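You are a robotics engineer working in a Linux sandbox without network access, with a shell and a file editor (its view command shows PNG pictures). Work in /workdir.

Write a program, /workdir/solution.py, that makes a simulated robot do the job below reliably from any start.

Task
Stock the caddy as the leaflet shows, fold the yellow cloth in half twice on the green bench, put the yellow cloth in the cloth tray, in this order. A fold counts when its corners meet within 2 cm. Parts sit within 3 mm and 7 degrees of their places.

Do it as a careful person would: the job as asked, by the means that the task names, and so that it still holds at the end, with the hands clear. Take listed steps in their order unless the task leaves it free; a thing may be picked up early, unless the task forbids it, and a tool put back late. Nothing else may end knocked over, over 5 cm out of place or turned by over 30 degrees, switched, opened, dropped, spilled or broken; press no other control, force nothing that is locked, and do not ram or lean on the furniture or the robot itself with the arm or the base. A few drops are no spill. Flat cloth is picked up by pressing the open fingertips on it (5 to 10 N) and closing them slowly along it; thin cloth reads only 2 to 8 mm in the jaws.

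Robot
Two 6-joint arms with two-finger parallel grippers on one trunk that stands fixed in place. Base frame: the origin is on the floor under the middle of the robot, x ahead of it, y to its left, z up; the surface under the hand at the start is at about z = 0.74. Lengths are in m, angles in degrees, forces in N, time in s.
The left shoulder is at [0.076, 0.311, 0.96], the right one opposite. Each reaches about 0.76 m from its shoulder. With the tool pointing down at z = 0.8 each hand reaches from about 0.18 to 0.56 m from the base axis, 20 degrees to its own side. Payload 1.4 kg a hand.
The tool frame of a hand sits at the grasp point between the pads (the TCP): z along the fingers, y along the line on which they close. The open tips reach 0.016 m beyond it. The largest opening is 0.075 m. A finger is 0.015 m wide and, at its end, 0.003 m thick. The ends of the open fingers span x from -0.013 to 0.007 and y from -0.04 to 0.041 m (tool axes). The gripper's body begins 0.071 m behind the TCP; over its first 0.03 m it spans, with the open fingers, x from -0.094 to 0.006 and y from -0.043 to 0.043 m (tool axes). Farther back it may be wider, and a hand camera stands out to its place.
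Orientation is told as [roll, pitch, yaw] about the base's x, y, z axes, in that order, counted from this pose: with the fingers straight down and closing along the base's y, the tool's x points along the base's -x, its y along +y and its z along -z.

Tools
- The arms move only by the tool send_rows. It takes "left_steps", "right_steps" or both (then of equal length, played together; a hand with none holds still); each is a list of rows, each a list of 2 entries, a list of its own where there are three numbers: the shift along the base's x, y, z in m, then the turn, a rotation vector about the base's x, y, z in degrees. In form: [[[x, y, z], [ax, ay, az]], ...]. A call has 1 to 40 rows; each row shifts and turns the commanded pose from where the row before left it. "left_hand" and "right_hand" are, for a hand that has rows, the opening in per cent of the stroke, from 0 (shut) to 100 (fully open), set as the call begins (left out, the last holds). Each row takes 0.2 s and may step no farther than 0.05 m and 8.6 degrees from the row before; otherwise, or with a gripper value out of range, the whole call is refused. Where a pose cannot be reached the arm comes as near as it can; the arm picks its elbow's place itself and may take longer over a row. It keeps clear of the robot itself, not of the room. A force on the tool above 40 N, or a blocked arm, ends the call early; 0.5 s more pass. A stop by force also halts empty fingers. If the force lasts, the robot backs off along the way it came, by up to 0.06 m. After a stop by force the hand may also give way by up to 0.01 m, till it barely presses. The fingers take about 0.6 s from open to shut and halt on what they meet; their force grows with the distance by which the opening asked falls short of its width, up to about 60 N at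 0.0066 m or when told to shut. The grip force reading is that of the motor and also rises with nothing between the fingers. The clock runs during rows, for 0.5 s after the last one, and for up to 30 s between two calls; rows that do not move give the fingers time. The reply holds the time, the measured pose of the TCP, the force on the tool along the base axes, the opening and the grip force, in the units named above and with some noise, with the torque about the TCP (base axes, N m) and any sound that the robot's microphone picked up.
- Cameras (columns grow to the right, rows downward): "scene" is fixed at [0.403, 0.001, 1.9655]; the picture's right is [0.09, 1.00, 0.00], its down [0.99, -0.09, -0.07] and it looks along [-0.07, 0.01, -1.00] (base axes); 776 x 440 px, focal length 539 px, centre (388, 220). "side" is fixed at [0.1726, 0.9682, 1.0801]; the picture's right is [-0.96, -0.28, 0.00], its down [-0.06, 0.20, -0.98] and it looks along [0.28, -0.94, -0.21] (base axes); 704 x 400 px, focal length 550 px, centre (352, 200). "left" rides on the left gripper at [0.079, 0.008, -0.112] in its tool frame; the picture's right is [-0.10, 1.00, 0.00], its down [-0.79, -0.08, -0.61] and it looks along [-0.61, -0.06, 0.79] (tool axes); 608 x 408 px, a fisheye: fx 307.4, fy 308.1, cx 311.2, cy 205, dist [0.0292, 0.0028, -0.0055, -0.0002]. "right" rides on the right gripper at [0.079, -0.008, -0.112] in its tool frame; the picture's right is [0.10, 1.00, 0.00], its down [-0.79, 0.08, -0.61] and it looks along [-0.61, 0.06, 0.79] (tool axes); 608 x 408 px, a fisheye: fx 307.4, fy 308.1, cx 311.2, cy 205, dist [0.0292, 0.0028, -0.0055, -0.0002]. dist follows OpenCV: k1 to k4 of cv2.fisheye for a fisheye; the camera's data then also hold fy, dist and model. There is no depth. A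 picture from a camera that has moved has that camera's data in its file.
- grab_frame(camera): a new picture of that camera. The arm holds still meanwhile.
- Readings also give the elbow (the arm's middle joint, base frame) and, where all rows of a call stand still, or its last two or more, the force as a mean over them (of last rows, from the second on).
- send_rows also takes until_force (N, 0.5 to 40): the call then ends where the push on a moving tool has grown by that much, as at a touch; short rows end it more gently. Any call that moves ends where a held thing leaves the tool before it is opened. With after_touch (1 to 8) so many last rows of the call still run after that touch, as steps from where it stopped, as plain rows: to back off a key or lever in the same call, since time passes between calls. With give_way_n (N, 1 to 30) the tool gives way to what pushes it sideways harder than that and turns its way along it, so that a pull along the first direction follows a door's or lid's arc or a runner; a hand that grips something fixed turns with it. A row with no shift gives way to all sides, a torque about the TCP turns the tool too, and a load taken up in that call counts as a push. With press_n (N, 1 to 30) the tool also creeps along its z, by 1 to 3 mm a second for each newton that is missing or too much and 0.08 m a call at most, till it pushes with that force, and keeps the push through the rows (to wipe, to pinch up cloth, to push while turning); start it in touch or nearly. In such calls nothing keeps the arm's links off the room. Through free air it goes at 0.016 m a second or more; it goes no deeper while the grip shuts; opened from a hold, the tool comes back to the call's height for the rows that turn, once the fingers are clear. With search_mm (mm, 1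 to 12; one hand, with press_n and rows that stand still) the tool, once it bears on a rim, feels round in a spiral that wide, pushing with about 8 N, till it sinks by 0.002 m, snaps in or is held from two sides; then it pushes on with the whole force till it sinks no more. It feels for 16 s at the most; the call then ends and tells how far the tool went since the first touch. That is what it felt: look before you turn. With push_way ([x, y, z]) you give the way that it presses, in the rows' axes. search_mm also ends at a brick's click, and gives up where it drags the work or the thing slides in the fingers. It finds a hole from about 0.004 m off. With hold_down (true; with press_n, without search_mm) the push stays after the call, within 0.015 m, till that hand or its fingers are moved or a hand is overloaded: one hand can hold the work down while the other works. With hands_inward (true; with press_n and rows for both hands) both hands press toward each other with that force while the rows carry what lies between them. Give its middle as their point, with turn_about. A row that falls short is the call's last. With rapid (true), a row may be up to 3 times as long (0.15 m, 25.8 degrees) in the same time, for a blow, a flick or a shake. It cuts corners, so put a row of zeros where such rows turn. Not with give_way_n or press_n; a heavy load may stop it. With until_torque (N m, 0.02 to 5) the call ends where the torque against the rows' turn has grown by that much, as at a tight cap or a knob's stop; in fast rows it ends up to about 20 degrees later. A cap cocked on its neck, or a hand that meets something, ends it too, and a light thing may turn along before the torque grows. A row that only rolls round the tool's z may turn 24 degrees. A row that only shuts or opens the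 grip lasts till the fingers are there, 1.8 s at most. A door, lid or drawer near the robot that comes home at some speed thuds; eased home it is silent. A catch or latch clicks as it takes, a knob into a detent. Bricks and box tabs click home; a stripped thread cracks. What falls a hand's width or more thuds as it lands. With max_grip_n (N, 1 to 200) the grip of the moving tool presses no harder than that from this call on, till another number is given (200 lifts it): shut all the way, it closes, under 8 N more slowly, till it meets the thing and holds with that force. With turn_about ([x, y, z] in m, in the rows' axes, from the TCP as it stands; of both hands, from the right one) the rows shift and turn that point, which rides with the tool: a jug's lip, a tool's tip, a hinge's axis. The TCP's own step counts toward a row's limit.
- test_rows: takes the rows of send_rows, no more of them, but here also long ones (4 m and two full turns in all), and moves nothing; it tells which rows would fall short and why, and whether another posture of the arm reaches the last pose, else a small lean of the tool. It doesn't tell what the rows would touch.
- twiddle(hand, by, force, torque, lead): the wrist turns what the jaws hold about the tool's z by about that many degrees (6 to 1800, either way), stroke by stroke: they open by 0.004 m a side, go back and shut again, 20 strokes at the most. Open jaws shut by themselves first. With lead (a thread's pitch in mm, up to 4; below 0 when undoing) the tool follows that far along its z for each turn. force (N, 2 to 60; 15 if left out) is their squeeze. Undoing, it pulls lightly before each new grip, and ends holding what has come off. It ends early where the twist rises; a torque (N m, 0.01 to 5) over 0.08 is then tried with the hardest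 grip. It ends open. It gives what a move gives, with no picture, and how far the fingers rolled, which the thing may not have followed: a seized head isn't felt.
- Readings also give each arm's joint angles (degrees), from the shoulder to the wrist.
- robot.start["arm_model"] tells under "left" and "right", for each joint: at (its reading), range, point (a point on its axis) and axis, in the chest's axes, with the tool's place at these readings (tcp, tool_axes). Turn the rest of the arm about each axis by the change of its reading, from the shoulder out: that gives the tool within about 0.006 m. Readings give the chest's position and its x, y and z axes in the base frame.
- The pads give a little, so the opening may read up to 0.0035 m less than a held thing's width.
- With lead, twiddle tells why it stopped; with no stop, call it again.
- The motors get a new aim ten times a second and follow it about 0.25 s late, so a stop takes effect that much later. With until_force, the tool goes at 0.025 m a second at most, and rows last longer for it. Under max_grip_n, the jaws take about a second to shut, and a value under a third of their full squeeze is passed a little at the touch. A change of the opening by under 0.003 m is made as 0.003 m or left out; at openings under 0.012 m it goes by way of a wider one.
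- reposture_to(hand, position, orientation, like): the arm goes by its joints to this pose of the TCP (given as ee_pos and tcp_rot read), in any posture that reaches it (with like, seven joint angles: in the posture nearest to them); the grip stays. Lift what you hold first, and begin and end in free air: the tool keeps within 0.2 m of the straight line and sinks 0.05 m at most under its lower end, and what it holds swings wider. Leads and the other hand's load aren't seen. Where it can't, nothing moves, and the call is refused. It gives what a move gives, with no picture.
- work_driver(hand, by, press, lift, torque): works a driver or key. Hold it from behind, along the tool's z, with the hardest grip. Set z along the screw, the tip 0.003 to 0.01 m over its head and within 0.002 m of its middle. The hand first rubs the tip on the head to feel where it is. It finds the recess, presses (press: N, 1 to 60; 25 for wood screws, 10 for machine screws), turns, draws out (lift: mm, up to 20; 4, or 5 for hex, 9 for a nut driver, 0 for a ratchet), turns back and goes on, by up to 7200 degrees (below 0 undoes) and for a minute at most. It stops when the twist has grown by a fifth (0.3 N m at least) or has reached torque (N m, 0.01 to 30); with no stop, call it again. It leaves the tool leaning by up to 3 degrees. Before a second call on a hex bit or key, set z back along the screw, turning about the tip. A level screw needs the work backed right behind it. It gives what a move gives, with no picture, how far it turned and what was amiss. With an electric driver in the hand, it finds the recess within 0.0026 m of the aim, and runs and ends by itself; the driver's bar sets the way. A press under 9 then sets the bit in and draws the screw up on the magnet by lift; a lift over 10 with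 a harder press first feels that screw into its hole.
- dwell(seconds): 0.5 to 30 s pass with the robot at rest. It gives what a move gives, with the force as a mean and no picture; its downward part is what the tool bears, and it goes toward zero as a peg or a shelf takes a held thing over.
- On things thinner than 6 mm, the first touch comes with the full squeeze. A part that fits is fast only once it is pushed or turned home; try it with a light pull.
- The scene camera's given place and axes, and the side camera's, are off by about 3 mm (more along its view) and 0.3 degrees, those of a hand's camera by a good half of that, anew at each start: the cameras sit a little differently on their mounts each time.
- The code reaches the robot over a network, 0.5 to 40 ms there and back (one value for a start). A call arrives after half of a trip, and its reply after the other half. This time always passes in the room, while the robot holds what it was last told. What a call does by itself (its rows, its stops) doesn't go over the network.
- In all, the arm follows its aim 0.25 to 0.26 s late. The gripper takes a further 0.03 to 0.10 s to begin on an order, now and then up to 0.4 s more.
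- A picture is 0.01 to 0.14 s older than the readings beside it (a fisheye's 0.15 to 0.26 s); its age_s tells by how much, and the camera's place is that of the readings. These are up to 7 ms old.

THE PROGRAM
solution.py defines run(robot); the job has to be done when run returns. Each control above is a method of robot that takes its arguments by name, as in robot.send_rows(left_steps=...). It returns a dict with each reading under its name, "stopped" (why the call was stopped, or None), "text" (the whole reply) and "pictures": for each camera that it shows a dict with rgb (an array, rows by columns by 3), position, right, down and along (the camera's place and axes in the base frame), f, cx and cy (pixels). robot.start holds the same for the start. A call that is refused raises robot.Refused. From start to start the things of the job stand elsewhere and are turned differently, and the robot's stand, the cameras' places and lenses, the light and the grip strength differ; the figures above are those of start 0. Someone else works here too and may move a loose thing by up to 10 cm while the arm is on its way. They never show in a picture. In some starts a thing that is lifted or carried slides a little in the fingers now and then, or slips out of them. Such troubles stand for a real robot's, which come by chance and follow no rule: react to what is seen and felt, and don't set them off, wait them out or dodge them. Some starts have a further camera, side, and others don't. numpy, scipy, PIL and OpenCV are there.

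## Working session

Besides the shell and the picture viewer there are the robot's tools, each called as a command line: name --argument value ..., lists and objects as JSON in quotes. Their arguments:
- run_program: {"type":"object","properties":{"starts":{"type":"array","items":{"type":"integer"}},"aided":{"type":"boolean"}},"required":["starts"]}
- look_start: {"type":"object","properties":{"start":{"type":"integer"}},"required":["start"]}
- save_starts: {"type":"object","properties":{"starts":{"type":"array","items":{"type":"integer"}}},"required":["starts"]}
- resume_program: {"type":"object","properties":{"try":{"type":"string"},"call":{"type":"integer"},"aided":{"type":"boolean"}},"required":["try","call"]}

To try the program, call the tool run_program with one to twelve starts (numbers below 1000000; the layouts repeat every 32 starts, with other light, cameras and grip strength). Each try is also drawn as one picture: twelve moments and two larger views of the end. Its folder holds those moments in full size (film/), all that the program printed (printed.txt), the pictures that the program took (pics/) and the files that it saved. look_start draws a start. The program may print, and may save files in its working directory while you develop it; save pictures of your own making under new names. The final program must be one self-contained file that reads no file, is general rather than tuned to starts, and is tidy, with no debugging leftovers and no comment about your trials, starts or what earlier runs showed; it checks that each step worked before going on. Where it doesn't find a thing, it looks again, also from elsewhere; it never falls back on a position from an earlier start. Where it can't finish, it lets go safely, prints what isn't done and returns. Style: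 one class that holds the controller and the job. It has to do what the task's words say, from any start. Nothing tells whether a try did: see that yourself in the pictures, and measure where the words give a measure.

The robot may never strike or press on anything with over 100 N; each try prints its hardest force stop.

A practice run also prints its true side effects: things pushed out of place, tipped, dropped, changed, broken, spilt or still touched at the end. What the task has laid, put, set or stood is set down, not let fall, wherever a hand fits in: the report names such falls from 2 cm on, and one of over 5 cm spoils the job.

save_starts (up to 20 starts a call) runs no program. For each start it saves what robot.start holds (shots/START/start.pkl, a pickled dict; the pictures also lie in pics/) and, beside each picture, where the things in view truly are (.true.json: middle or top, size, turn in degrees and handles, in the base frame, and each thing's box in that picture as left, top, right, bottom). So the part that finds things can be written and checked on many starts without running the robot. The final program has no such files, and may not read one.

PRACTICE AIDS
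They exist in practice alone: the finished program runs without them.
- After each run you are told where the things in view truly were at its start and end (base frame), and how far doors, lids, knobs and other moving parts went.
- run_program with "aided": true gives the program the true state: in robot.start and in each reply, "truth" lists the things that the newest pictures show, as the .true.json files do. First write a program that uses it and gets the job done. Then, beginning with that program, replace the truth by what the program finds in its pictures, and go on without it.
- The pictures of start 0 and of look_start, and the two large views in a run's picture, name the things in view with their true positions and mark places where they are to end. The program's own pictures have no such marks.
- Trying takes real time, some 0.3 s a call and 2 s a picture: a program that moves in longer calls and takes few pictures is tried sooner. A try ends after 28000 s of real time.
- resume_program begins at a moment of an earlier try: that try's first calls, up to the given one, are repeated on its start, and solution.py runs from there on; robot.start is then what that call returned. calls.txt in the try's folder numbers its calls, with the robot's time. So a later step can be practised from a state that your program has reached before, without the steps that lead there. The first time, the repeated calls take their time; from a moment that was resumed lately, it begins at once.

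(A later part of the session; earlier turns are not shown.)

```bash
cd /workdir/src; cat c_core.py
```

```text
# ---------------------------------------------------------------- the job

# Standard deviations of an arm's errors: joint offsets, play, sag for each m of lever,
# what wanders with the posture, and the twist of the camera on its mount.
ARM_DOUBT = np.array([[1.6 * DEG] * 6, [0.15 * DEG] * 5 + [0.4 * DEG], [0.01 * DEG] + [2.5 * DEG] * 2 + [6 * DEG] * 3,
                      [0.2 * DEG] * 6, [1.5 * MM] * 3 + [0.2 * DEG] * 3])
USUAL_PLAY = np.array([0.25, 0.1, 0.15, 0.15, 0.2, 0.3]) * DEG
SCENE_DOUBT = np.array([3 * MM, 3 * MM, 6 * MM] + [0.3 * DEG] * 3)
HAND_WEIGHT_AT = np.array([-0.035, 0.0, -0.1])
SHEET = 0.296
TIP = np.array([0.006, 0.0, FINGER_TIP])
SIDE = {"left": 1, "right": -1}
WORK_PLACE = np.array([0.42, -0.04])
# By the number of folds made: how high the cloth's corners stand in mm, and where in its frame the hands press to slide it.
CORNER_HEIGHTS = ((2, 2, 2, 2), (10, 10, 4, 4), (14, 14, 9, 9))
PRESS_SPOTS = (((-0.08, 0.11, 0), (-0.08, -0.11, 0)), ((-0.105, 0.03, 0), (0.105, -0.025, 0)))
P = dict(swing=1.0, still=0.1, size=0.06, bar=0.08, pad=0.001, w=(0.046, 0.046), f=(10, 12), g=(5, 5, 15), firm=(200, 200), pull=(3.5, 3.5), stretch=(0.008, 0.006), tent=((0.016, 0.016), (0.02, 0.027)), lift=((0.005, 0.005), (0.004, 0.007)), redo=0, least=(0.0008, 0.002),
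         low=0.008, hang=0.16, sweep=(0.08, 0.08, 0.06), roll=(45, 45), spot=-0.10, spread=(0.03, 0.03),
         inset=((0.014, 0.014), (0.015, 0.024)), tilts=(((15, 22, 30, 38),) * 2, ((35,), (35,))), slide=(6, 6, 6), rel=0.025,
         scoop=8, over=0.006, deep=0.034, roll3=(30, 15), rub=4, arm=0.105, past=0.016, high=0.05, span=0.06, tow=0.012)
# Where an item's foot is aimed, try after try, in mm: along the camera's view and across it.
AIMS = ((0, 0), (0, 0), (1.5, 0), (-1.5, 0), (0, 1.5), (0, -1.5), (3, 0), (-3, 0))
STILL = [[0.0] * 3] * 2
# Grasps as (the fingers' tilt against the item's axis in degrees, how far the TCP stays off that axis in mm).
UPRIGHT_GRASPS = [(tilt, 0) for tilt in (10, 0, 16, 22, 28, 32, 36, 40, 44, 48, 54)]
LYING_GRASPS = [(tilt, back) for back in (2, 6, 10, 14) for tilt in (58, 64, -50, -56, 90, -90)]


class Job:
    """Moves the arms, keeps track of the things, and does the steps of the job.

    A step that goes wrong raises RuntimeError; the loop round it looks again and tries anew.
    """

    def __init__(self, robot):
        self.robot = robot
        sizes = {"scene": 6, **dict.fromkeys(HANDS, ARM_DOUBT.size), **dict.fromkeys(KINDS, 6), "cloth": 12}
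        ends = np.cumsum(list(sizes.values()))
        self.slot = {name: slice(end - size, end) for (name, size), end in zip(sizes.items(), ends)}
        self.errors = np.zeros(ends[-1])
        self.doubt = np.diag(np.r_[SCENE_DOUBT, ARM_DOUBT.ravel(), ARM_DOUBT.ravel(), np.zeros(6 * len(KINDS) + 12)] ** 2)
        pictures = robot.start["pictures"]
        self.scene_pose = camera_pose(pictures["scene"])
        self.tone = dict.fromkeys(("scene", *HANDS), np.array([-0.2, -0.18, 4.6], np.float32))
        self.arms, self.things, self.leaflet, self.view, self.overview = {}, {}, None, None, None
        self.setbacks, self.bad_grasps = dict.fromkeys(ITEMS, 0), []
        self.cloth, self.cloth_yaw, self.folds, self.ground = None, 0.0, 0, TABLE
        for hand in HANDS:
            tool = read_tool(robot.start, hand)
            q = inverse(hand, tool)
            self.arms[hand] = Bag(q=q, aim=tool, way=np.zeros(6), slack=np.zeros(6), opening=STROKE,
                                  mount=inv(tool) @ camera_pose(pictures[hand]))
            self.errors[self.slot[hand]].reshape(5, 6)[1] = USUAL_PLAY
            self.note_joints(hand, q)

    # ---- where things are

    def link_error(self, hand, errors, slack, lever):
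        offset, play, sag, wander, _ = errors[self.slot[hand]].reshape(5, 6)
        return offset - play * slack + sag * lever + wander

    def joints(self, hand, errors=None):
        """The true joint angles of an arm."""
        arm = self.arms[hand]
        return arm.q + self.link_error(hand, self.errors if errors is None else errors, arm.slack, arm.lever)

    def frame(self, name, errors=None):
        """The true pose of a hand's tool or of a thing; None is the base."""
        errors = self.errors if errors is None else errors
        if name is None:
            return np.eye(4)
        if name in HANDS:
            return forward(name, self.joints(name, errors))
        thing = self.things[name]
        return self.frame(thing.parent, errors) @ thing.local @ nudge(errors[self.slot[name]])

    def eye(self, camera, errors=None):
        errors = self.errors if errors is None else errors
        mounted = self.scene_pose if camera == "scene" else self.frame(camera, errors) @ self.arms[camera].mount
        return mounted @ nudge(errors[self.slot[camera]][-6:])

    def sensitivity(self, function, *names):
        """How the pose that function makes of the errors twists with each one that bears on the names."""
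        columns, names = set(), list(names)
        for name in filter(None, names):
            columns.update(range(len(self.errors))[self.slot[name]])
            names += [self.things[name].parent] if name in self.things else []
        now, matrix = function(self.errors), np.zeros((6, len(self.errors)))
        for column in columns:
            step = inv(now) @ function(self.errors + 1e-6 * (np.arange(len(self.errors)) == column))
            matrix[:, column] = step[[0, 1, 2, 2, 0, 1], [3, 3, 3, 1, 2, 0]] / 1e-6
        return matrix

    def enter(self, name, parent, frame, doubt):
        """Starts afresh on a thing that is at about this pose."""
        slot = self.slot[name]
        self.things[name] = Bag(parent=parent, local=inv(self.frame(parent)) @ frame, squash=np.eye(4))
        self.errors[slot] = self.doubt[slot] = self.doubt[:, slot] = 0
        self.doubt[slot, slot] = doubt

    def loosen(self, name, doubt):
        self.doubt[self.slot[name], self.slot[name]] += doubt

    def bodies(self, *but):
        return [(KINDS[name], self.frame(name)) for name in self.things if name not in but]

    def children(self, parent):
        return [name for name, thing in self.things.items() if thing.parent == parent]

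    # ---- looking

    def fit(self, name, frame, extra):
        """Fits a thing to the newest picture, starting from a pose that is in further doubt by extra."""
        def relative(errors):
            return inv(self.eye(view.camera, errors)) @ self.frame(name, errors)

        kind, view, thing = KINDS[name], self.view, self.things[name]
        thing.local, self.errors[self.slot[name]] = thing.local @ nudge(self.errors[self.slot[name]]), 0
        view.pose = self.eye(view.camera)
        sight = apply(inv(frame), view.pose[:3, 3]) - kind.middle
        if norm(project(view, apply(frame, kind.middle)) - view.centre) > 420 or view.camera in HANDS and norm(sight) > 0.42:
            return None
        matrix = self.sensitivity(relative, view.camera, name)
        blur = 0.3 * norm(sight) / view.focal[0]
        flaw = np.diag([blur ** 2] * 3 + [(blur / kind.reach) ** 2] * 3)
        flaw[:3, :3] += np.outer(sight, sight) * (2 * blur / kind.reach + P["size"] * (thing.parent == "left")) ** 2
        prior = matrix @ self.doubt @ matrix.T + extra + flaw
        fit = register(view, kind, frame @ thing.squash, prior, self.bodies(name))
        return fit and Bag(**vars(fit), start=frame, extra=extra, matrix=matrix, prior=prior, flaw=flaw, relative=relative)

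    def accept(self, name, fit):
        """Learns from a fit if it convinces."""
        if not convincing(fit) or fit.surprise > 6:
            self.view.missed |= {name} if fit and fit.share > 0.3 else set()
            return
        thing = self.things[name]
        thing.local = inv(self.frame(thing.parent)) @ fit.start
        self.loosen(name, fit.extra)
        gain, found = self.doubt @ fit.matrix.T @ inv(fit.prior), fit.relative(self.errors) @ nudge(fit.twist)
        self.errors += gain @ fit.twist
        self.errors += gain @ (difference(fit.relative(self.errors), found) - fit.flaw @ inv(fit.prior) @ fit.twist)
        self.doubt -= gain @ (fit.prior - fit.covariance) @ gain.T
        self.doubt = (self.doubt + self.doubt.T) / 2
        self.view.seen[name], self.view.pose = fit, self.eye(self.view.camera)

    def learn(self, miss, noise, *names):
        """Learns that a length, which miss makes of the errors, is about zero. False if that cannot be."""
        slope = self.sensitivity(lambda errors: pose((miss(errors), 0, 0)), *names)[0]
        spread = slope @ self.doubt @ slope + noise ** 2
        if miss(self.errors) ** 2 > 16 * spread:
            return False
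        gain = self.doubt @ slope / spread
        self.errors -= gain * miss(self.errors)
        self.doubt -= np.outer(gain, gain) * spread
        return True

    def take_picture(self, camera):
        picture = self.robot.grab_frame(camera=camera)["pictures"][camera]
        if camera in HANDS:
            self.note_joints(camera, inverse(camera, camera_pose(picture) @ inv(self.arms[camera].mount)))
        view = self.view = view_of(picture, self.tone[camera])
        self.tone[camera], view.pose, view.camera, view.seen, view.missed = view.tone, self.eye(camera), camera, {}, set()
        hulls = [self.leaflet] if camera == "scene" and self.leaflet is not None else []
        for hand, arm in self.arms.items():
            if hand == camera:
                view.shade = 0.8
                own = hand_hulls(arm.gap)
                hulls += [apply(self.frame(hand), hull) for hull in own[:1] + own[len(HAND_BOXES):]]
            else:
                hulls += arm_hulls(hand, self.joints(hand), arm.gap)
        mask_out(view, hulls)

    def look(self, camera):
        """Takes a picture and measures the known things in it. Gives the names of those seen."""
        self.take_picture(camera)
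        for name in KINDS:
            if name in self.children(camera):
                self.measure_held(name)
            elif name in self.things and self.things[name].parent != "left" and (name != "tray" or camera == "scene"):
                self.measure(name)
        return set(self.view.seen)

    def measure(self, name):
        frame = self.frame(name)
        self.accept(name, self.fit(name, frame, resting_doubt(frame, 0.25 * MM, 0.1 * DEG, tipping=0)))

    def held(self, name):
        """The left tool's pose in the frame of an item."""
        return inv(self.frame(name)) @ self.frame("left")

    def sliding_doubt(self, name, slide, swing):
        """The covariance of the twist of a held item that may have slid down the pads and swung between them."""
        grasp, up = self.held(name), self.frame(name)[2, :3]
        hinges = grasp[:3, 1] * swing, np.cross(grasp[:3, 1], UP) * swing * 0.1 * ITEMS[name].round
        twists = np.array([np.r_[slide * way, 0, 0, 0] for way in (up, 0.15 * np.cross(up, grasp[:3, 1]), 0.05 * grasp[:3, 1])]
                          + [np.r_[np.cross(grasp[:3, 3], hinge), hinge] for hinge in hinges])
        return twists.T @ twists

    def measure_held(self, name):
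        """Measures the item in the left hand. It counts as slid or, after a touch, as swung only if that fits clearly better."""
        def merit(fit):
            return fit.quality if fit and fit.surprise < 6 else 0

        frame, tool, thing = self.frame(name), self.frame("left"), self.things[name]
        best = self.fit(name, frame, self.sliding_doubt(name, P["still"] * MM, P["still"] * DEG))
        bar = max(merit(best) + P["bar"], 0.75 * thing.quality)
        if merit(best) < (thing.quality - 0.03 if thing.quality else 0.5):
            guesses = [(drop, 0, self.sliding_doubt(name, 4 * MM, 1.5 * DEG)) for drop in (0, 9, 18, 28, 40)]
            guesses += [(0, swing, self.sliding_doubt(name, MM, 6 * DEG)) for swing in (0, 13, -13, 26, -26) if thing.touched]
            for drop, swing, doubt in guesses:
                fit = self.fit(name, shifted(tool @ pose(rotation=rot_y(swing * DEG)) @ inv(tool) @ frame, -drop * MM * UP), doubt)
                if convincing(fit) and merit(fit) - 0.002 * (drop + abs(swing)) > bar:
                    self.say("SLID", drop, swing, fit.twist * (1000, 1000, 1000, 57, 57, 57), "%.2f %.2f %.2f" % (thing.quality, merit(best), merit(fit)))
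                    best, bar = fit, merit(fit) - 0.002 * (drop + abs(swing))
        self.accept(name, best)
        if name in self.view.seen:
            thing.quality = max(thing.quality, best.quality)

    def find(self, name, within=None, lying=False, better_than=0.0):
        """Searches the newest picture for a thing on the bench: everywhere, or within a distance of its last place."""
        step = (8 if name in ("caddy", "tray") else 5) * MM
        if within is not None:
            places = apply(self.frame(name), KINDS[name].middle)[:2] + lattice(*[np.arange(-within, within, step)] * 2)
        else:
            places = lattice(np.arange(0.18, 0.82, step), np.arange(-0.78 if name == "tray" else -0.2, 0.75, step))
        if self.leaflet is not None:
            foot = (self.leaflet[1] - self.leaflet[0])[:2]
            along, behind = ((places - self.leaflet[:2, :2].mean(0)) @ rot_z(bearing(foot))[:2, :2]).T
            places = places[(behind < -0.01) | (abs(along) > norm(foot) / 2 + 0.02)]
        fit = detect(self.view, KINDS[name], places, self.bodies(name, *self.children(name)), lying)
        if fit is None or fit.quality < better_than:
            return False
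        yaw = 0 if KINDS[name].round and not lying else 5 * DEG
        self.enter(name, None, fit.pose, resting_doubt(fit.pose, 10 * MM, yaw))
        self.measure(name)
        return True

    # ---- moving

    def note_joints(self, hand, q, turned_at=None):
        """Takes in a new reading of the motors; turned_at is where each one last set out in its present way."""
        arm, wander = self.arms[hand], self.slot[hand].start + 18 + np.arange(6)
        play = np.maximum(self.errors[self.slot[hand]][6:12], 0.1 * DEG)
        since, slack = turned_at or (arm.q, arm.slack)
        kept = np.exp(-norm(q - arm.q) / (30 * DEG))
        self.errors[wander] *= kept
        self.doubt[wander] *= kept
        self.doubt[:, wander] *= kept
        self.doubt[wander, wander] += (1 - kept ** 2) * ARM_DOUBT[3] ** 2 + (0.05 * DEG) ** 2
        arm.q, arm.slack = q, np.clip(slack + (q - since) / play, -1, 1)
        arm.lever = -levers(hand, q, HAND_WEIGHT_AT)[:, 2]
        arm.gap = getattr(arm, "gap", STROKE)

    def note_reply(self, reply, turned_at=None):
        for hand, arm in self.arms.items():
            self.note_joints(hand, inverse(hand, read_tool(reply, hand)), (turned_at or {}).get(hand))
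            arm.gap, arm.force = reply[hand + "_finger_gap"], np.array(reply[hand + "_ft_force"])

    def take_aim(self, hand):
        """Makes the commanded pose, which is unknown at first and after a stop, the present one."""
        arm = self.arms[hand]
        arm.aim = forward(hand, arm.q)
        angles = Rotation.from_matrix(arm.aim[:3, :3] @ FINGERS_DOWN).as_euler("xyz", degrees=True)
        try:
            self.note_reply(self.robot.reposture_to(hand=hand, position=arm.aim[:3, 3].tolist(), orientation=angles.tolist()))
        except self.robot.Refused:
            pass

    def send(self, rows, turned_at=None, fumbling=False, **options):
        """Plays rows, given for each hand. A call that ends early is a setback, unless fumbling fingers just lose touch."""
        for first in range(0, len(next(iter(rows.values()))), 40):
            reply = self.robot.send_rows(**{hand + "_steps": steps[first:first + 40] for hand, steps in rows.items()},
                                         **options)
            short = np.array(re.findall(r"short by ([\d.]+) m and ([\d.]+) degrees", reply["text"]), float)
            if reply["stopped"] or "out of reach" in reply["text"]:
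                self.note_reply(reply)
                for hand in rows:
                    self.take_aim(hand)
                if fumbling and "left the tool" in (reply["stopped"] or ""):
                    return
                if reply["stopped"] or not short.size or (short > (0.008, 6)).any():
                    raise RuntimeError(reply["stopped"] or "a pose is out of reach")
                return
        self.note_reply(reply, turned_at)

    def follow(self, paths, pace=0.04, push=None, pushing=False, settle=1, **options):
        """Moves the hands together through equally many true joint angles, by at most pace in a row.

        The commands lead the joints by their friction and play. push gives the force that each
        hand's fingertips are to bear on something at the end or, with pushing, all along.
        """
        aims, turned_at = {}, {}
        for hand, path in paths.items():
            arm, before = self.arms[hand], self.joints(hand)
            since, slack, aims[hand] = arm.q.copy(), arm.slack.copy(), [arm.aim]
            for q in path:
                way = np.clip(arm.way + (q - before) / (0.08 * DEG), -1, 1)
                motors = q - self.link_error(hand, self.errors, way, -levers(hand, q, HAND_WEIGHT_AT)[:, 2])
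                turning = (way * arm.way < 0) & (q is not path[0])
                since[turning], slack[turning] = (before - q + motors)[turning], arm.way[turning]
                arm.way, before = way, q
                lead = JOINT_LAG * way
                if push is not None and (pushing or q is path[-1]):
                    lead = lead + levers(hand, q, TIP) @ push[hand] / JOINT_STIFFNESS
                aims[hand].append(forward(hand, motors + lead))
            arm.aim, turned_at[hand] = aims[hand][-1], (since, slack)
        rows = {hand: [] for hand in paths}
        for k in range(len(next(iter(paths.values())))):
            steps = {hand: row_between(aims[hand][k], aims[hand][k + 1]) for hand in paths}
            count = int(max(max(norm(shift) / pace, norm(spin) / 8) for shift, spin in steps.values())) + 1
            for hand, step in steps.items():
                rows[hand] += [(step / count).tolist()] * count
        self.send({hand: steps + [STILL] * settle for hand, steps in rows.items()}, turned_at, **options)

    def move(self, goals, **options):
        """Moves the hands straight to true poses."""
        count = int(max(norm(goal[:3, 3] - self.frame(hand)[:3, 3]) for hand, goal in goals.items()) / 0.03) + 1
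        self.follow({hand: straight(hand, self.frame(hand), goal, count) for hand, goal in goals.items()}, **options)

    def grip(self, openings, force=200, rows=2, **options):
        for hand, opening in openings.items():
            self.arms[hand].opening = min(opening, STROKE)
        self.send({hand: [STILL] * rows for hand in openings}, max_grip_n=force, **options,
                  **{hand + "_hand": 100 * self.arms[hand].opening / STROKE for hand in openings})

    def obstacles(self, *but):
        """Points on everything that stands on the bench."""
        points = [apply(self.frame(name), KINDS[name].points) for name, thing in self.things.items()
                  if name not in but and thing.parent not in HANDS]
        if self.leaflet is not None:
            points += [midpoints(low, high, 0.02) for low, high in
                       zip(np.linspace(*self.leaflet[:2], 22), np.linspace(*self.leaflet[2:], 22))]
        return np.concatenate(points + [np.zeros((1, 3))])

    def room(self, hand, tool, obstacles):
        """The clearance of a hand, and of what it carries, at a pose."""
        near = obstacles[norm(obstacles - tool[:3, 3], axis=1) < 0.22]
        gaps = [hand_distance(apply(inv(tool), near), self.arms[hand].gap).min(initial=1),
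                apply(tool, hand_corners(self.arms[hand].gap))[:, 2].min() - TABLE]
        for name in self.children(hand):
            carried = tool @ inv(self.frame(hand)) @ self.frame(name)
            gaps += [distance(KINDS[name].shape, apply(inv(carried), near)).min(initial=1),
                     apply(carried, KINDS[name].points)[:, 2].min() - TABLE]
        return min(gaps)

    def way_to(self, hand, goal):
        """Joint angles up from here, across as low as is clear of the things, and down to the goal."""
        start, obstacles, best = self.frame(hand), self.obstacles(), None
        for height in np.arange(min(start[2, 3], goal[2, 3]), 1.06, 0.02):
            ends = [shifted(end, max(height - end[2, 3], 0) * UP) for end in (start, goal)]
            first, last = (inverse(hand, end) for end in ends)
            across = np.linspace(first, last, int(abs(last - first).max() / (5 * DEG)) + 2)
            tools = [forward(hand, q) for q in across]
            spare = min(min(self.room(hand, tool, obstacles) - 0.022, body_margin(hand, tool) + 0.005) for tool in tools)
            if best is None or spare > best[0]:
                rise = straight(hand, start, ends[0]) if height > start[2, 3] else []
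                descent = straight(hand, ends[1], goal) if height > goal[2, 3] else []
                best = spare, rise + list(across[1:]) + descent
            if spare > 0:
                break
        return best[1]

    def travel(self, goals):
        """Takes the hands to true poses over everything that stands in between."""
        paths = {hand: self.way_to(hand, goal) for hand, goal in goals.items()}
        count = max(len(path) for path in paths.values())
        self.follow({hand: path + [path[-1].copy() for _ in range(count - len(path))] for hand, path in paths.items()})

    def park(self, *hands):
        """Draws the hands back beside the shoulders: out of the scene camera's way, yet clear of the wall on the right."""
        headings = {"left": 80 * DEG, "right": -52 * DEG}
        self.travel({hand: pose(SHOULDER[hand] + 0.23 * heading_vector(headings[hand]) + 0.02 * UP,
                                leaning(headings[hand], 10 * DEG)) for hand in hands})

    def peer(self, hand, place, side=0.0):
        """Looks at a place on the bench from above, with the fingers just beyond it and out of the way."""
        toward = place - SHOULDER[hand]
        tilt, short = (np.interp(norm(toward[:2]), (0.42, 0.62), span) for span in ((10 * DEG, 30 * DEG), (0.03, 0.12)))
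        heading = bearing(toward) + side
        position = SHOULDER[hand] + np.clip(norm(toward[:2]) - short, 0.25, 0.55) * heading_vector(heading) - 0.04 * UP
        self.travel({hand: pose(position, leaning(heading, tilt))})
        return self.look(hand)
```

```bash
cd /workdir/src; cat d_caddy.py; cat f_main.py
```

```text
    # ---- finding the things

    def look_from_above(self):
        """Parks the arms and brings all that the scene camera shows up to date."""
        self.park(*HANDS)
        seen = self.look("scene")
        for name in KINDS:
            if name in self.things and name not in seen and self.things[name].parent is None:
                self.find(name, within=0.14) or self.find(name)
            elif name not in self.things:
                self.find(name)
            if name == "tray" and self.leaflet is None:
                self.leaflet = find_leaflet(self.view, self.bodies())
                mask_out(self.view, [] if self.leaflet is None else [self.leaflet])
        self.overview = self.view

    def search_for(self, name):
        """Finds a thing that is not where it was: from above, then with a hand from several sides."""
        hand = "right" if name == "tray" else "left"
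        last = self.frame(name)[:3, 3] if name in self.things else None
        if name in ITEMS:
            self.things.pop(name, None)
        if not self.children(hand):
            self.look_from_above()
            if name in self.view.seen or name in ITEMS and self.find(name, lying=True):
                return
        places = [] if last is None else [(last, 0.0), (last, 0.35), (last, -0.35)]
        places += [(SHOULDER[hand] + reach * heading_vector(angle * DEG), 0.0)
                   for reach in (0.3, 0.5) for angle in (30, 0, -20 if hand == "right" else -30)]
        for place, side in places:
            if name in self.peer(hand, place, side) or self.find(name) or name in ITEMS and self.find(name, lying=True):
                return
        raise RuntimeError(f"the {name} is nowhere to be seen")

    def confirm(self, hand, name):
        """Looks with a hand. True if the thing is where it was thought, False if it had to be found anew."""
        lying = not self.upright(name)
        if name in self.look(hand):
            quality = self.view.seen[name].quality
            return name not in ITEMS or quality > 0.7 or not self.find(name, 0.015, lying, better_than=quality + 0.1)
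        if not self.find(name, 0.14, lying):
            self.search_for(name)
        return False

    def upright(self, name):
        return self.frame(name)[2, 2] > 0.9

    # ---- choosing how to hold an item

    def socket(self, name):
        return self.frame("caddy") @ pose(np.r_[ITEMS[name].socket, FLOOR] * MM)

    @staticmethod
    def width(name, grasp):
        """An item's width between the fingers, which grasp it at this pose in its own frame."""
        kind = ITEMS[name]
        return 2 * (kind.half.max() if kind.round else abs(grasp[:2, 1]) @ kind.half)

    def best_placing(self, name, seat, grasp, obstacles):
        """The least strain with which a grasp sets an item on a seat, and the item's turn about its axis for that."""
        spins = [pose(rotation=rot_z(angle * DEG)) for angle in range(0, 360, 10 if ITEMS[name].round else 180)]
        strains = [strain_of("left", seat @ spin @ grasp, self.width(name, grasp) + 8 * MM, obstacles) for spin in spins]
        return min(strains), spins[np.argmin(strains)]

    @staticmethod
    def grasps(name, upright):
        """Groups of grasps in an item's frame, which hold it alike but for its symmetry, each with its strain."""
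        kind = ITEMS[name]
        for hold, (tilt, back) in itertools.product(kind.holds, UPRIGHT_GRASPS if upright else LYING_GRASPS):
            for headings in [np.arange(0, 360, 10)] if kind.round else [(0, 180), (90, 270)]:
                group = [pose((hold * UP - back * np.sign(tilt) * heading_vector(heading * DEG)) * MM,
                              leaning(heading * DEG, tilt * DEG)) for heading in headings]
                if hand_distance(apply(inv(group[0]), kind.points), STROKE).min() > 2 * MM:
                    yield group, (((tilt - 12) / 35) ** 2 if upright else (back / 8) ** 2) + abs(hold - kind.holds[0]) / 8

    def distrust(self, tool):
        """The strain of a grasp that is like one that has failed."""
        return sum(8 * np.exp(-norm(difference(tool, bad) / ([0.03] * 3 + [30 * DEG] * 3)) ** 2) for bad in self.bad_grasps)

    def plan(self, name, start, seat):
        """The least strain with which an item goes from start to seat in one grasp, and that grasp."""
        obstacles = self.obstacles(name)
        best = Bag(strain=np.inf, grasp=None, seat=seat)
        for group, strain in self.grasps(name, min(start[2, 2], seat[2, 2]) > 0.9):
            if strain < best.strain:
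                strain += self.best_placing(name, seat, group[0], obstacles)[0]
            if strain < best.strain:
                opening = self.width(name, group[0]) + 16 * MM
                strains = [strain + strain_of("left", start @ grasp, opening, obstacles) + self.distrust(start @ grasp) for grasp in group]
                if min(strains) < best.strain:
                    best.strain, best.grasp = min(strains), group[np.argmin(strains)]
        return best

    def free_spots(self, name):
        """A few places on the bench, apart from each other, where the left hand has room to set an item down."""
        places = lattice(np.arange(0.2, 0.7, 0.02), np.arange(-0.2, 0.7, 0.02))
        room = np.minimum(room_map(self.overview, "bench")(places) + 0.025, 0.1)
        room = np.minimum(room, cKDTree(self.obstacles(name)[:, :2]).query(places)[0])
        reach = norm(places - SHOULDER["left"][:2], axis=1)
        merit = np.where((room > 0.055) & (places[:, 0] > 0.25) & (reach < 0.5), room - 0.3 * abs(reach - 0.36), -1)
        spots = []
        while len(spots) < 3 and merit.max() > -1:
            spots.append(np.r_[places[merit.argmax()], 0])
            merit[norm(places - spots[-1][:2], axis=1) < 0.1] = -1
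        return spots

    def stopovers(self, name, lying=False):
        """Poses on the bench, each with the strain that it takes to get the item from there into its socket."""
        options = []
        for spot in self.free_spots(name):
            standing = [shifted(frame, spot) for frame in resting(ITEMS[name], False)[::4]]
            standing = [(seat, self.plan(name, seat, self.socket(name)).strain) for seat in standing]
            if lying:
                seat, strain = min(standing, key=lambda option: option[1])
                laid = [shifted(frame, spot) for frame in resting(ITEMS[name], True)[::3]]
                standing = [(frame, strain + self.plan(name, frame, seat).strain) for frame in laid]
            options += [option for option in standing if option[1] < np.inf]
        return options

    def route(self, name):
        """The next move of an item: into its socket if that is easy, else to a stopover on the bench."""
        start = self.frame(name)
        direct = self.plan(name, start, self.socket(name))
        moves = [(direct.strain, Bag(grasp=direct.grasp, seat=None))] if self.upright(name) else []
        for lying in (False,) if self.upright(name) else (False, True):
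            if min((strain for strain, _ in moves), default=np.inf) > (8 if self.upright(name) else 30):
                for seat, onward in self.stopovers(name, lying):
                    move = self.plan(name, start, seat)
                    moves.append((move.strain + onward + 4, move))
        strain, move = min(moves, key=lambda option: option[0], default=(np.inf, None))
        if strain == np.inf:
            raise RuntimeError(f"there is no way to take hold of the {name}")
        return move

    # ---- stocking the caddy

    def pick(self, name, grasp):
        """Takes an item off the bench. False if it has moved meanwhile, so that the grasp must be chosen anew."""
        def goal(height):
            return shifted(self.frame(name) @ grasp, height * UP)

        width, planned = self.width(name, grasp), goal(0)
        self.grip({"left": width + 16 * MM})
        self.bad_grasps.append(planned)
        self.travel({"left": goal(0.075)})
        for height in (0.04, 0.0):
            if not self.confirm("left", name) or norm(goal(0)[:3, 3] - planned[:3, 3]) > 0.012:
                self.bad_grasps.pop()
                return False
            self.move({"left": goal(height)}, pace=0.015)
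        for _ in range(3):
            if name not in self.look("left"):
                raise RuntimeError(f"the {name} is not between the fingers")
            if norm(goal(0)[:3, 3] - self.frame("left")[:3, 3]) < 3.5 * MM:
                break
            self.move({"left": goal(0)})
        self.grip({"left": 0}, force=ITEMS[name].squeeze, rows=5)
        if not 0.7 * width - 2 * MM < self.arms["left"].gap < width + 5 * MM:
            raise RuntimeError(f"the fingers did not close on the {name}")
        self.bad_grasps.pop()
        self.attach(name)
        self.look("left")
        self.move({"left": shifted(self.frame("left"), 0.03 * UP)}, pace=0.015)
        self.check_hold(name)
        return True

    def attach(self, name):
        """From now on the item rides with the left hand, whose pads have centred and squared it."""
        def local(errors):
            return inv(self.frame("left", errors)) @ self.frame(name, errors)

        kind, gap, closing, change = ITEMS[name], self.arms["left"].gap, self.held(name)[:3, 1], np.eye(len(self.errors))
        squash = pose(rotation=np.eye(3) - max(1 - (gap + P["pad"]) / self.width(name, self.held(name)), 0) * np.outer(closing, closing))
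        change[self.slot[name]] = self.sensitivity(local, name, "left")
        self.things[name] = Bag(parent="left", local=local(self.errors), squash=squash, gap=gap, quality=0, touched=False, tries=0)
        self.errors[self.slot[name]], self.doubt = 0, change @ self.doubt @ change.T
        shoves = np.array([np.r_[3 * MM * closing, 0, 0, 0], np.r_[0, 0, 0, 3 * DEG * np.cross(closing, UP)],
                           np.r_[0, 0, 0, 4 * DEG * UP * (not kind.round)]])
        self.loosen(name, shoves.T @ shoves + self.sliding_doubt(name, 0.5 * MM, P["swing"] * DEG))
        for point in [0 * UP, kind.height * UP] + [0.03 * np.cross(np.round(closing), UP)] * (not kind.round):
            self.learn(lambda errors: apply(local(errors), point)[1], 0.4 * MM, name)

    def check_hold(self, name):
        """Looks with the left hand, makes sure that it still holds the item, and gives the names of the things seen."""
        seen = self.look("left")
        if self.arms["left"].gap < self.things[name].gap - (6 if name in seen else 2.5) * MM:
            raise RuntimeError(f"the {name} has slipped")
        return seen

    def let_go(self, name, parent, seat):
        """Opens the fingers from an item that rests on a seat, and draws them up."""
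        self.grip({"left": self.width(name, self.held(name)) + 8 * MM}, rows=3)
        self.enter(name, parent, seat, resting_doubt(seat, (0.7 if parent else 3) * MM, 1 * DEG))
        self.move({"left": shifted(self.frame("left"), 0.06 * UP)}, pace=0.015)

    def set_down(self, name, seat=None):
        """Sets the held item on the bench: on the seat if it can, else where it is easiest to carry on from."""
        def options():
            yield [] if seat is None else [(seat, 0)]
            yield self.stopovers(name)
            yield self.stopovers(name, lying=True)
            yield [(shifted(frame, spot), 9 * lying) for spot in self.free_spots(name)
                   for lying in (False, True) for frame in resting(ITEMS[name], lying)[::3]]

        for seats in options():
            placings = [(*self.best_placing(name, place, self.held(name), self.obstacles()), place, onward) for place, onward in seats]
            strain, spin, place, _ = min(placings, key=lambda placing: placing[0] + placing[3], default=[np.inf] * 4)
            if strain < np.inf:
                break
        else:
            raise RuntimeError(f"there is no room to set the {name} down")
        self.travel({"left": shifted(place @ spin, 0.045 * UP) @ self.held(name)})
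        for height in (0.02, 0.006, -0.002):
            self.check_hold(name)
            self.move({"left": shifted(place @ spin, height * UP) @ self.held(name)}, pace=0.008)
        self.check_hold(name)
        self.let_go(name, None, shifted(place @ spin, (self.frame(name) - place)[:3, 3] * (1, 1, 0)))

    def insert(self, name):
        """Puts the held item into its socket, or on the bench if that cannot be done with this hold."""
        def goal(height, aim=(0, 0)):
            aside = rot_z(bearing(self.eye("left")[:, 2]))[:, :2] @ aim * MM
            return shifted(self.socket(name) @ spin, aside + height * UP) @ self.held(name)

        def lower(*heights, aim=(0, 0)):
            self.carry({"left": [goal(height, aim) for height in heights]}, pace=0.007)
            for _ in range(2):
                self.check_hold(name)
                if "caddy" not in self.view.missed:
                    return self.frame(name)[2, 3] - self.socket(name)[2, 3]
            raise RuntimeError("the caddy has been moved")

        thing, depth = self.things[name], (RIM - FLOOR) * MM
        thing.tries += 1
        for searched in (False, True):
            strain, spin = self.best_placing(name, self.socket(name), self.held(name), self.obstacles())
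            if strain == np.inf or thing.tries > 3 or not thing.quality:
                return self.set_down(name)
            self.travel({"left": goal(depth + 0.03)})
            if "caddy" in self.check_hold(name) or searched or self.confirm("left", "caddy"):
                break
        for aim in AIMS:
            lower(depth + 0.016, aim=aim)
            if strain_of("left", goal(0), self.arms["left"].gap, self.obstacles()) == np.inf:
                return
            lower(depth + 0.009, aim=aim)
            lower(depth + 0.004, aim=aim)
            if lower(depth + 0.003, depth + 0.002, depth - 0.009, aim=aim) < depth - 0.0055:
                break
            thing.touched = True
        else:
            thing.tries += 2
            raise RuntimeError(f"the {name} does not enter its socket")
        if not any(lower(-push) < spare for push, spare in ((0.002, 0.002), (0.005, 0.003), (0.008, 0.008))):
            raise RuntimeError(f"the {name} does not reach the bottom of its socket")
        self.let_go(name, "caddy", self.socket(name) @ spin)
        if name not in self.look("left") and name in self.view.missed:
            self.trace(name)

    def stocked(self, name):
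        return name in self.children("caddy")

    def trace(self, name):
        """Finds out where an item that has left the fingers is: in its socket, or somewhere on the bench."""
        self.enter(name, "caddy", self.socket(name), resting_doubt(self.socket(name), 0.7 * MM, 1 * DEG))
        for side in (0, 0.4, -0.4):
            self.peer("left", self.socket(name)[:3, 3], side)
            if convincing(self.view.seen.get(name), 0.45):
                return
        self.search_for(name)

    def regain(self, name):
        """After a setback: lifts the hand clear, and finds out whether it still holds the item or where that is."""
        arm, carried = self.arms["left"], name in self.children("left")
        if carried:
            self.grip({"left": 0}, force=ITEMS[name].squeeze, rows=8, fumbling=True)
        if not carried or arm.gap < 3 * MM:
            self.grip({"left": max(arm.gap + 12 * MM, 0.03)})
        elif arm.gap < self.things[name].gap - 2.5 * MM:
            vars(self.things[name]).update(gap=arm.gap, squash=np.eye(4), quality=0)
        if self.frame("left")[2, 3] < TABLE + 0.19:
            self.move({"left": shifted(self.frame("left"), 0.04 * UP)}, pace=0.015)
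        if carried and not arm.opening:
            self.check_hold(name)
        elif carried or self.stocked(name) or name not in self.things:
            self.trace(name)

    def stock(self, name):
        """Brings an item into its socket from wherever it is."""
        upset = False
        for _ in range(14):
            try:
                if self.setbacks[name] > 5:
                    break
                if upset:
                    self.regain(name)
                upset = False
                if name not in self.things:
                    self.search_for(name)
                if self.stocked(name):
                    return
                if self.children("left"):
                    self.insert(name)
                    continue
                move = self.route(name)
                if self.pick(name, move.grasp) and move.seat is not None:
                    self.set_down(name, move.seat)
            except RuntimeError as trouble:
                print(f"Setback: {trouble}.")
                upset = True
                self.setbacks[name] += 1 if name in self.things else 3
        if self.children("left"):
            self.set_down(name)

    def stock_caddy(self):
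        """Stocks the caddy in the leaflet's steps. Within a step the far sockets come first, which leaves most room."""
        self.look_from_above()
        for name in KINDS:
            if name not in self.things:
                self.attempt(self.search_for, name)
        if "caddy" not in self.things:
            raise RuntimeError("the caddy is missing")
        for side in (0.3, -0.3):
            self.peer("left", self.frame("caddy")[:3, 3], side)
        for _ in range(2):
            if all(map(self.stocked, ITEMS)):
                return
            for step in LEAFLET_STEPS:
                for name in sorted(step, key=lambda name: -norm(self.socket(name)[:2, 3] - SHOULDER["left"][:2])):
                    self.stock(name)
            self.look_from_above()
            for name in [name for name in self.children("caddy") if name not in self.view.seen]:
                self.attempt(self.trace, name)
        missing = [name for name in ITEMS if not self.stocked(name)]
        if missing:
            raise RuntimeError("it lacks the " + " and the ".join(missing))

    # ---- the whole job

    def hands_off(self):
        """Opens both hands from the cloth and lifts them. An item in the left hand stays there."""
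        for hand, arm in self.arms.items():
            if not self.children(hand):
                self.grip({hand: max(arm.gap, 0.03)}, rows=3)
            if self.frame(hand)[2, 3] < TABLE + 0.12:
                self.rise([hand])

    def attempt(self, step, *arguments):
        """Does a step. If it goes wrong, frees the hands and gives what the trouble was."""
        try:
            step(*arguments)
        except (RuntimeError, self.robot.Refused) as trouble:
            print(f"Setback: {trouble}.")
            with contextlib.suppress(RuntimeError, self.robot.Refused):
                self.hands_off()
            return trouble

    def work(self):
        for hand in HANDS:
            self.take_aim(hand)
        for title, step in (("stock the caddy", self.stock_caddy), ("fold the cloth in half twice", self.fold_cloth),
                            ("put the cloth in its tray", self.stow_cloth)):
            trouble = self.attempt(step)
            print(f"Not done: {title}; {trouble}." if trouble else f"Done: {title}.")
        self.attempt(self.park, *HANDS)


def run(robot):
    Job(robot).work()
```

```bash
cd /workdir/src; ls . dev; cat dev/dbg.py dev/x6.py 2>/dev/null || (cat dbg.py x6.py); cat build.sh
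```

```text
.:
a_geometry.py
b_vision.py
build.sh
c_core.py
d_caddy.py
e_cloth.py
f_main.py
#!/bin/bash
cd /workdir/src; cat a_*.py b_*.py c_*.py d_*.py e_*.py f_*.py > ../dev/main.py
if [ $# = 0 ]; then grep -vE '^\s*self\.(say|cl)\(' ../dev/main.py | sed 's/ and not self.redo()//' > ../solution.py
else cat ../dev/main.py $(for f in "$@"; do echo ../dev/$f; done) > ../solution.py; fils: cannot access 'dev': No such file or directory
cat: dbg.py: No such file or directory
cat: x6.py: No such file or directory
```

```bash
cd /workdir/dev; ls; cat dbg.py x6.py; cat mk.py lag.py pecks.py
```

```text
V0.pkl
V1.pkl
aim.py
akin.py
an7.pkl
an7.py
an7b.py
an8.py
an9.py
armarm.py
armfit.py
armfit2.py
ba.py
bz.py
c_core_37.txt
c_core_38.txt
chev.py
col.py
cv.py
d_caddy_13.txt
d_caddy_38.txt
dbg.py
e1.py
e2.py
e3.py
e_cloth_21.txt
e_cloth_23.txt
e_cloth_28.txt
e_cloth_30.txt
e_cloth_33.txt
e_cloth_34.txt
e_cloth_35.txt
e_cloth_37.txt
e_cloth_38.txt
e_cloth_flip.txt
e_cloth_mid.txt
e_cloth_old.txt
e_cloth_z.txt
expbase.py
fake.py
geo.py
held.py
kin.py
lag.py
lay.py
lay2.py
main.py
mk.py
mk21.py
models0.py
mont.py
moved.py
ov.py
ovm.py
pecks.py
ps.py
pv.py
queue.txt
r1.py
rect.py
replay.py
rstat.py
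show.py
slides.py
sm.sh
snap23.py
snaps
sol23.py
t1.py
t1.sh
t1_flip.txt
t2.py
t3.sh
t4.py
t_cl.py
t_cplan.py
t_det.py
t_far.py
t_map.py
t_plan.py
tab.py
tab1.py
tab2.py
tab3.py
tab4.py
tab5.py
tents.py
tones.pkl
tones.py
tones2.py
tones3.py
v_.py
var.py
vis0.py
x1.py
x2.py
x3.py
x4.py
x5.py
x6.py
yawchk.py


import pickle,time,traceback
np.set_printoptions(precision=1,suppress=True,linewidth=220)
TN={'caddy':'caddy','tray':'cloth tray','tissue pack':'blue tissue pack','dropper bottle':'dropper bottle','air blower':'red air blower','finger cot jar':'finger cot jar','swab tube':'swab tube','inspection torch':'purple inspection torch'}
LOG=[]
_print=print
def note(*a): LOG.append(' '.join(map(str,a)))
def print(*a,**k): note('PRINT',*a);_print(*[str(x)[:150] for x in a])
class Tap:
    def __init__(s,robot): s.r=robot;s.start=robot.start;s.Refused=robot.Refused;s.log=[('start',{},robot.start)];s.truth={};s.time=0;s.n=0
    def __getattr__(s,k):
        def f(**kw):
            r=getattr(s.r,k)(**kw);s.log.append((k,kw,r));s.time=r.get('time',s.time);s.n+=1
            for t in r.get('truth') or []:
                if t['name']!='cloth tray' or 'top' in t: s.truth[t['name']]=t
            if k!='test_rows':
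                ex=[l for l in r['text'].split('\n') if k!='grab_frame' and (not l.startswith(('left_','right_','chest','time','left joints','right joints')))]
                if ex or r['stopped']: note('    TEXT',k,r['stopped'],ex)
            return r
        return f
class Dbg(Job):
    def say(s,*a): note('[%d %.0f]'%(s.robot.n,s.robot.time),*a)
    def accept(s,name,f):
        Job.accept(s,name,f)
        if f is not None: s.notes.append('%s%s %.2f/%.2f/%.1f'%(name[:3],'' if name in s.view.seen else '!',f.edges,f.quality,f.surprise))
    notes=[]
    def look(s,camera):
        s.notes=[];t=time.time();r=Job.look(s,camera);s.say('look',camera,'%.1fs'%(time.time()-t),'; '.join(s.notes))
        s.robot.log.append(('state',dict(camera=camera,eye=s.eye(camera),frames={n:s.frame(n) for n in [*HANDS,*s.things]},seen=r,leaflet=s.leaflet,gap={h:s.arms[h].gap for h in HANDS},parents={n:t.parent for n,t in s.things.items()}),None));return r
    def find(s,name,*a,**k):
        s.notes=[];r=Job.find(s,name,*a,**k);s.say('find',name,a,k,r,s.frame(name)[:3,3]*1000 if r else '',s.notes);return r
    def follow(s,paths,**kw):
        Job.follow(s,paths,**kw)
        if VERBOSE: s.say('  move',*['%s %s err %s'%(h,s.frame(h)[:3,3]*1000,(s.frame(h)[:3,3]-forward(h,p[-1])[:3,3])*1000) for h,p in paths.items()])
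    def terr(s,n):
        t=s.robot.truth.get(TN[n])
        if t is None: return None
        return (apply(s.frame(n),KINDS[n].height/2*UP)-t.get('centre',t.get('top')))*1000
VERBOSE=False
def run(robot):
    tap=Tap(robot);j=Dbg(tap)
    try: experiment(j)
    except Exception as e: note(traceback.format_exc());_print('EXC',repr(e)[:200])
    finally: pickle.dump(tap.log,open('log.pkl','wb'));open('log.txt','w').write('\n'.join(LOG)+'\n')
SHOW=False
def cl(j,tag,*cams):
    if cams:
        for c in (cams if tag in('pinched','undone') else cams[:1] if SHOW else ()): j.robot.grab_frame(camera=c)
    t=j.robot.truth.get('yellow cloth')
    if t is None: return
    c=np.array(t['own_corners'])*1000
    ex=[]
    if tag in('touch','pinched','raised'):
        for h in HANDS if j.folds<2 else cams:
            tip=apply(j.frame(h),TIP)*1000;y=j.frame(h)[:3,1]
            ex+=[h[0],tip.round().astype(int).tolist(),'roll %.1f'%(y[2]/DEG),'d',((c-tip)@y).round().astype(int).tolist()]
    j.say('CLOTH',tag,c.round().astype(int).tolist(),*ex,'top',t.get('top_z'))
    r=lambda v:v.round().astype(int).tolist()
    ctr=np.array(t['centre'])*1000
    if tag=='survey' and j.folds==1:
        R=rot_z(bearing(ctr-c.mean(0)));note('F1',r((c[0]-c[3])@R),r((c[1]-c[2])@R))
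    if tag in('FOLD2','TRAY','LAUNCH'): RES.append('%s %d'%(tag,max(norm(a-b) for a in c for b in c)))
    if j.folds==2 or tag=='FOLD2':
        R=rot_z(bearing(ctr-c.mean(0))+np.pi/4)
        note('  S',tag,[r((x-c.mean(0))@R) for x in c],round(max(norm(a-b) for a in c for b in c)),'top',t.get('top_z'))
    return c
Dbg.cl=cl
def wrapm(name):
    f=getattr(Job,name)
    def g(s,*a,**k):
        t=time.time()
        try: r=f(s,*a,**k)
        except RuntimeError as e: s.say('<<',name,a[:1],'FAILED',e);raise
        if name=='route': s.say('== route',a[0],'tilt %.0f'%(np.arccos(-r.grasp[2,2])/DEG),None if r.seat is None else r.seat[:3,3]*1000,'%.1fs'%(time.time()-t))
        else: s.say('<<',name,a[:1],r,'gap %.1f'%(1000*s.arms['left'].gap))
        return r
    setattr(Dbg,name,g)
for n in ('route','pick','insert','set_down','regain','search_for','let_go','trace'): wrapm(n)
_ch=Dbg.check_hold
def ch(s,n):
    r=_ch(s,n);e=apply(inv(s.socket(n)),s.frame(n)[:3,3])*1000
    if norm(e)<60: s.say('     at',n,e,'tip %.1f'%(np.arccos(min(1,s.frame(n)[2,2]))/DEG),'F',s.arms['left'].force)
    return r
Dbg.check_hold=ch

VAR={};RES=[]
def redo(s):
    r=P['redo'] and s.folds==1
    if r: P['redo']-=1
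    return r
Dbg.redo=redo
_ins=Dbg.insert
def ins(s,name):
    if P.get('drop')==name[:3]:
        P['drop']=None;F=s.frame('left');s.move({'left':shifted(F,.01*UP)@pose(rotation=rot_y(-24*DEG))});s.grip({'left':STROKE},rows=4);s.move({'left':shifted(s.frame('left'),.04*UP)});raise RuntimeError('TEST drop')
    s.bias=np.array(P.pop('off')[1:]+(0,))*MM if P.get('off',[0])[0]==name[:3] else 0*UP
    try: return _ins(s,name)
    finally: s.bias=0*UP
Dbg.insert=ins;Dbg.bias=0*UP
Dbg.socket=lambda s,n:Job.socket(s,n)@pose(s.bias)
def sock(j):
    T=j.robot.truth;out=[]
    if 'caddy' not in T or 'caddy' not in j.things: return
    c=T['caddy'];y=bearing(j.frame('caddy')[:,0]);R=rot_z(y+wrap(c['yaw']*DEG-y,np.pi/2))
    for n,k in ITEMS.items():
        t=T.get(TN[n],{});d=(np.array(t.get('centre',t.get('top',[0]*3)))-c['centre'])@R*1000
        e=norm(d[:2]-k.socket);z=t.get('foot_top_z',[0])[0]*1000-750.5
        if e>3.5 or abs(z)>2.5 or t.get('tilt',0)>6: out.append('%s %.0f z%.0f t%s'%(n[:3],e,z,t.get('tilt')))
    RES.append('SOCK '+(' '.join(out) or 'ok'))
def sc(s):
    try:
        if P.get('skip'):
            s.look_from_above()
            for side in (.3,-.3): s.peer('left',s.frame('caddy')[:3,3],side)
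        else: Job.stock_caddy(s)
    finally:
        if not P.get('skip'): sock(s)
    if P.get('only'): raise KeyboardInterrupt
Dbg.stock_caddy=sc
def print(*a,**k):
    note('PRINT',*a);x=' '.join(map(str,a))
    if not x.startswith('Done'): RES.append(x[:60].replace('Setback: ','!'))
def experiment(j):
    k=min(VAR,key=lambda k:norm(j.scene_pose[:3,3]-k),default=None)
    V=VAR[k] if k is not None and norm(j.scene_pose[:3,3]-k)<1e-3 else {};P.update(V);note('VAR',V);ITEMS['air blower'].squeeze=P.get('sq',ITEMS['air blower'].squeeze)
    try: j.work()
    except KeyboardInterrupt: pass
    finally: _print(*RES,'t%.0f'%j.robot.time);note('RES',*RES)
A=dict(only=1,sq=10);B=dict(only=1,sq=17);C=dict(only=1,sq=25)
V={2:dict(A,off=('swa',3,0)),5:B,8:dict(C,off=('air',0,4.5)),10:B,17:dict(C,off=('tis',2.5,1)),19:B,27:C,31:dict(B,off=('air',4.5,0)),3:C,7:dict(A,off=('ins',0,-2.5)),29:B,13:C}
print(V)
from ov import *
np.set_printoptions(precision=2,suppress=True,linewidth=200)
def moves(run,h='left'):
    n=0;aim=None;out=[];qr=None
    for k,kw,r in load(run):
        if k in('state','start'): continue
        n+=1
        if k=='reposture_to' and kw['hand']==h:
            aim=pose(kw['position'],Rotation.from_euler('xyz',kw['orientation'],degrees=True).as_matrix()@FINGERS_DOWN);qr=inverse(h,read_tool(r,h))
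        if k=='send_rows' and h+'_steps' in kw and aim is not None:
            qs=[inverse(h,aim)]
            for d,w in kw[h+'_steps']: aim=pose(aim[:3,3]+d,turn(np.array(w)*DEG)@aim[:3,:3]);qs.append(inverse(h,aim))
            q=inverse(h,read_tool(r,h));out.append(dict(n=n,qs=np.array(qs)/DEG,q0=qr/DEG,q=q/DEG,F=r[h+'_ft_force']));qr=q
    return out
if __name__=='__main__':
    for m in moves(sys.argv[1]):
        if int(sys.argv[2])<=m['n']<=int(sys.argv[3]): print(m['n'],'dcmd',m['qs'][-1]-m['qs'][0],'dq',m['q']-m['q0'],'lag',m['qs'][-1]-m['q'])
from held import *
run=sys.argv[1]
for d in sorted(glob.glob('/workdir/runs/%03d_*'%int(run)),key=lambda d:int(d.split('start')[1])):
    s=d.split('start')[1];R=list(rows(run+':'+s,''));out={}
    for a,b in zip(R,R[1:]):
        if a[1]==b[1] and b[0]-a[0]==2 and norm(b[2][:2])<8 and 24<a[2][2]<30.5 and b[2][2]<24.9: out.setdefault(a[1][:3],[]).append('Y' if b[2][2]<17.5 else 'n')
    print(s,*['%s:%s'%(k,''.join(v)) for k,v in out.items()])
```

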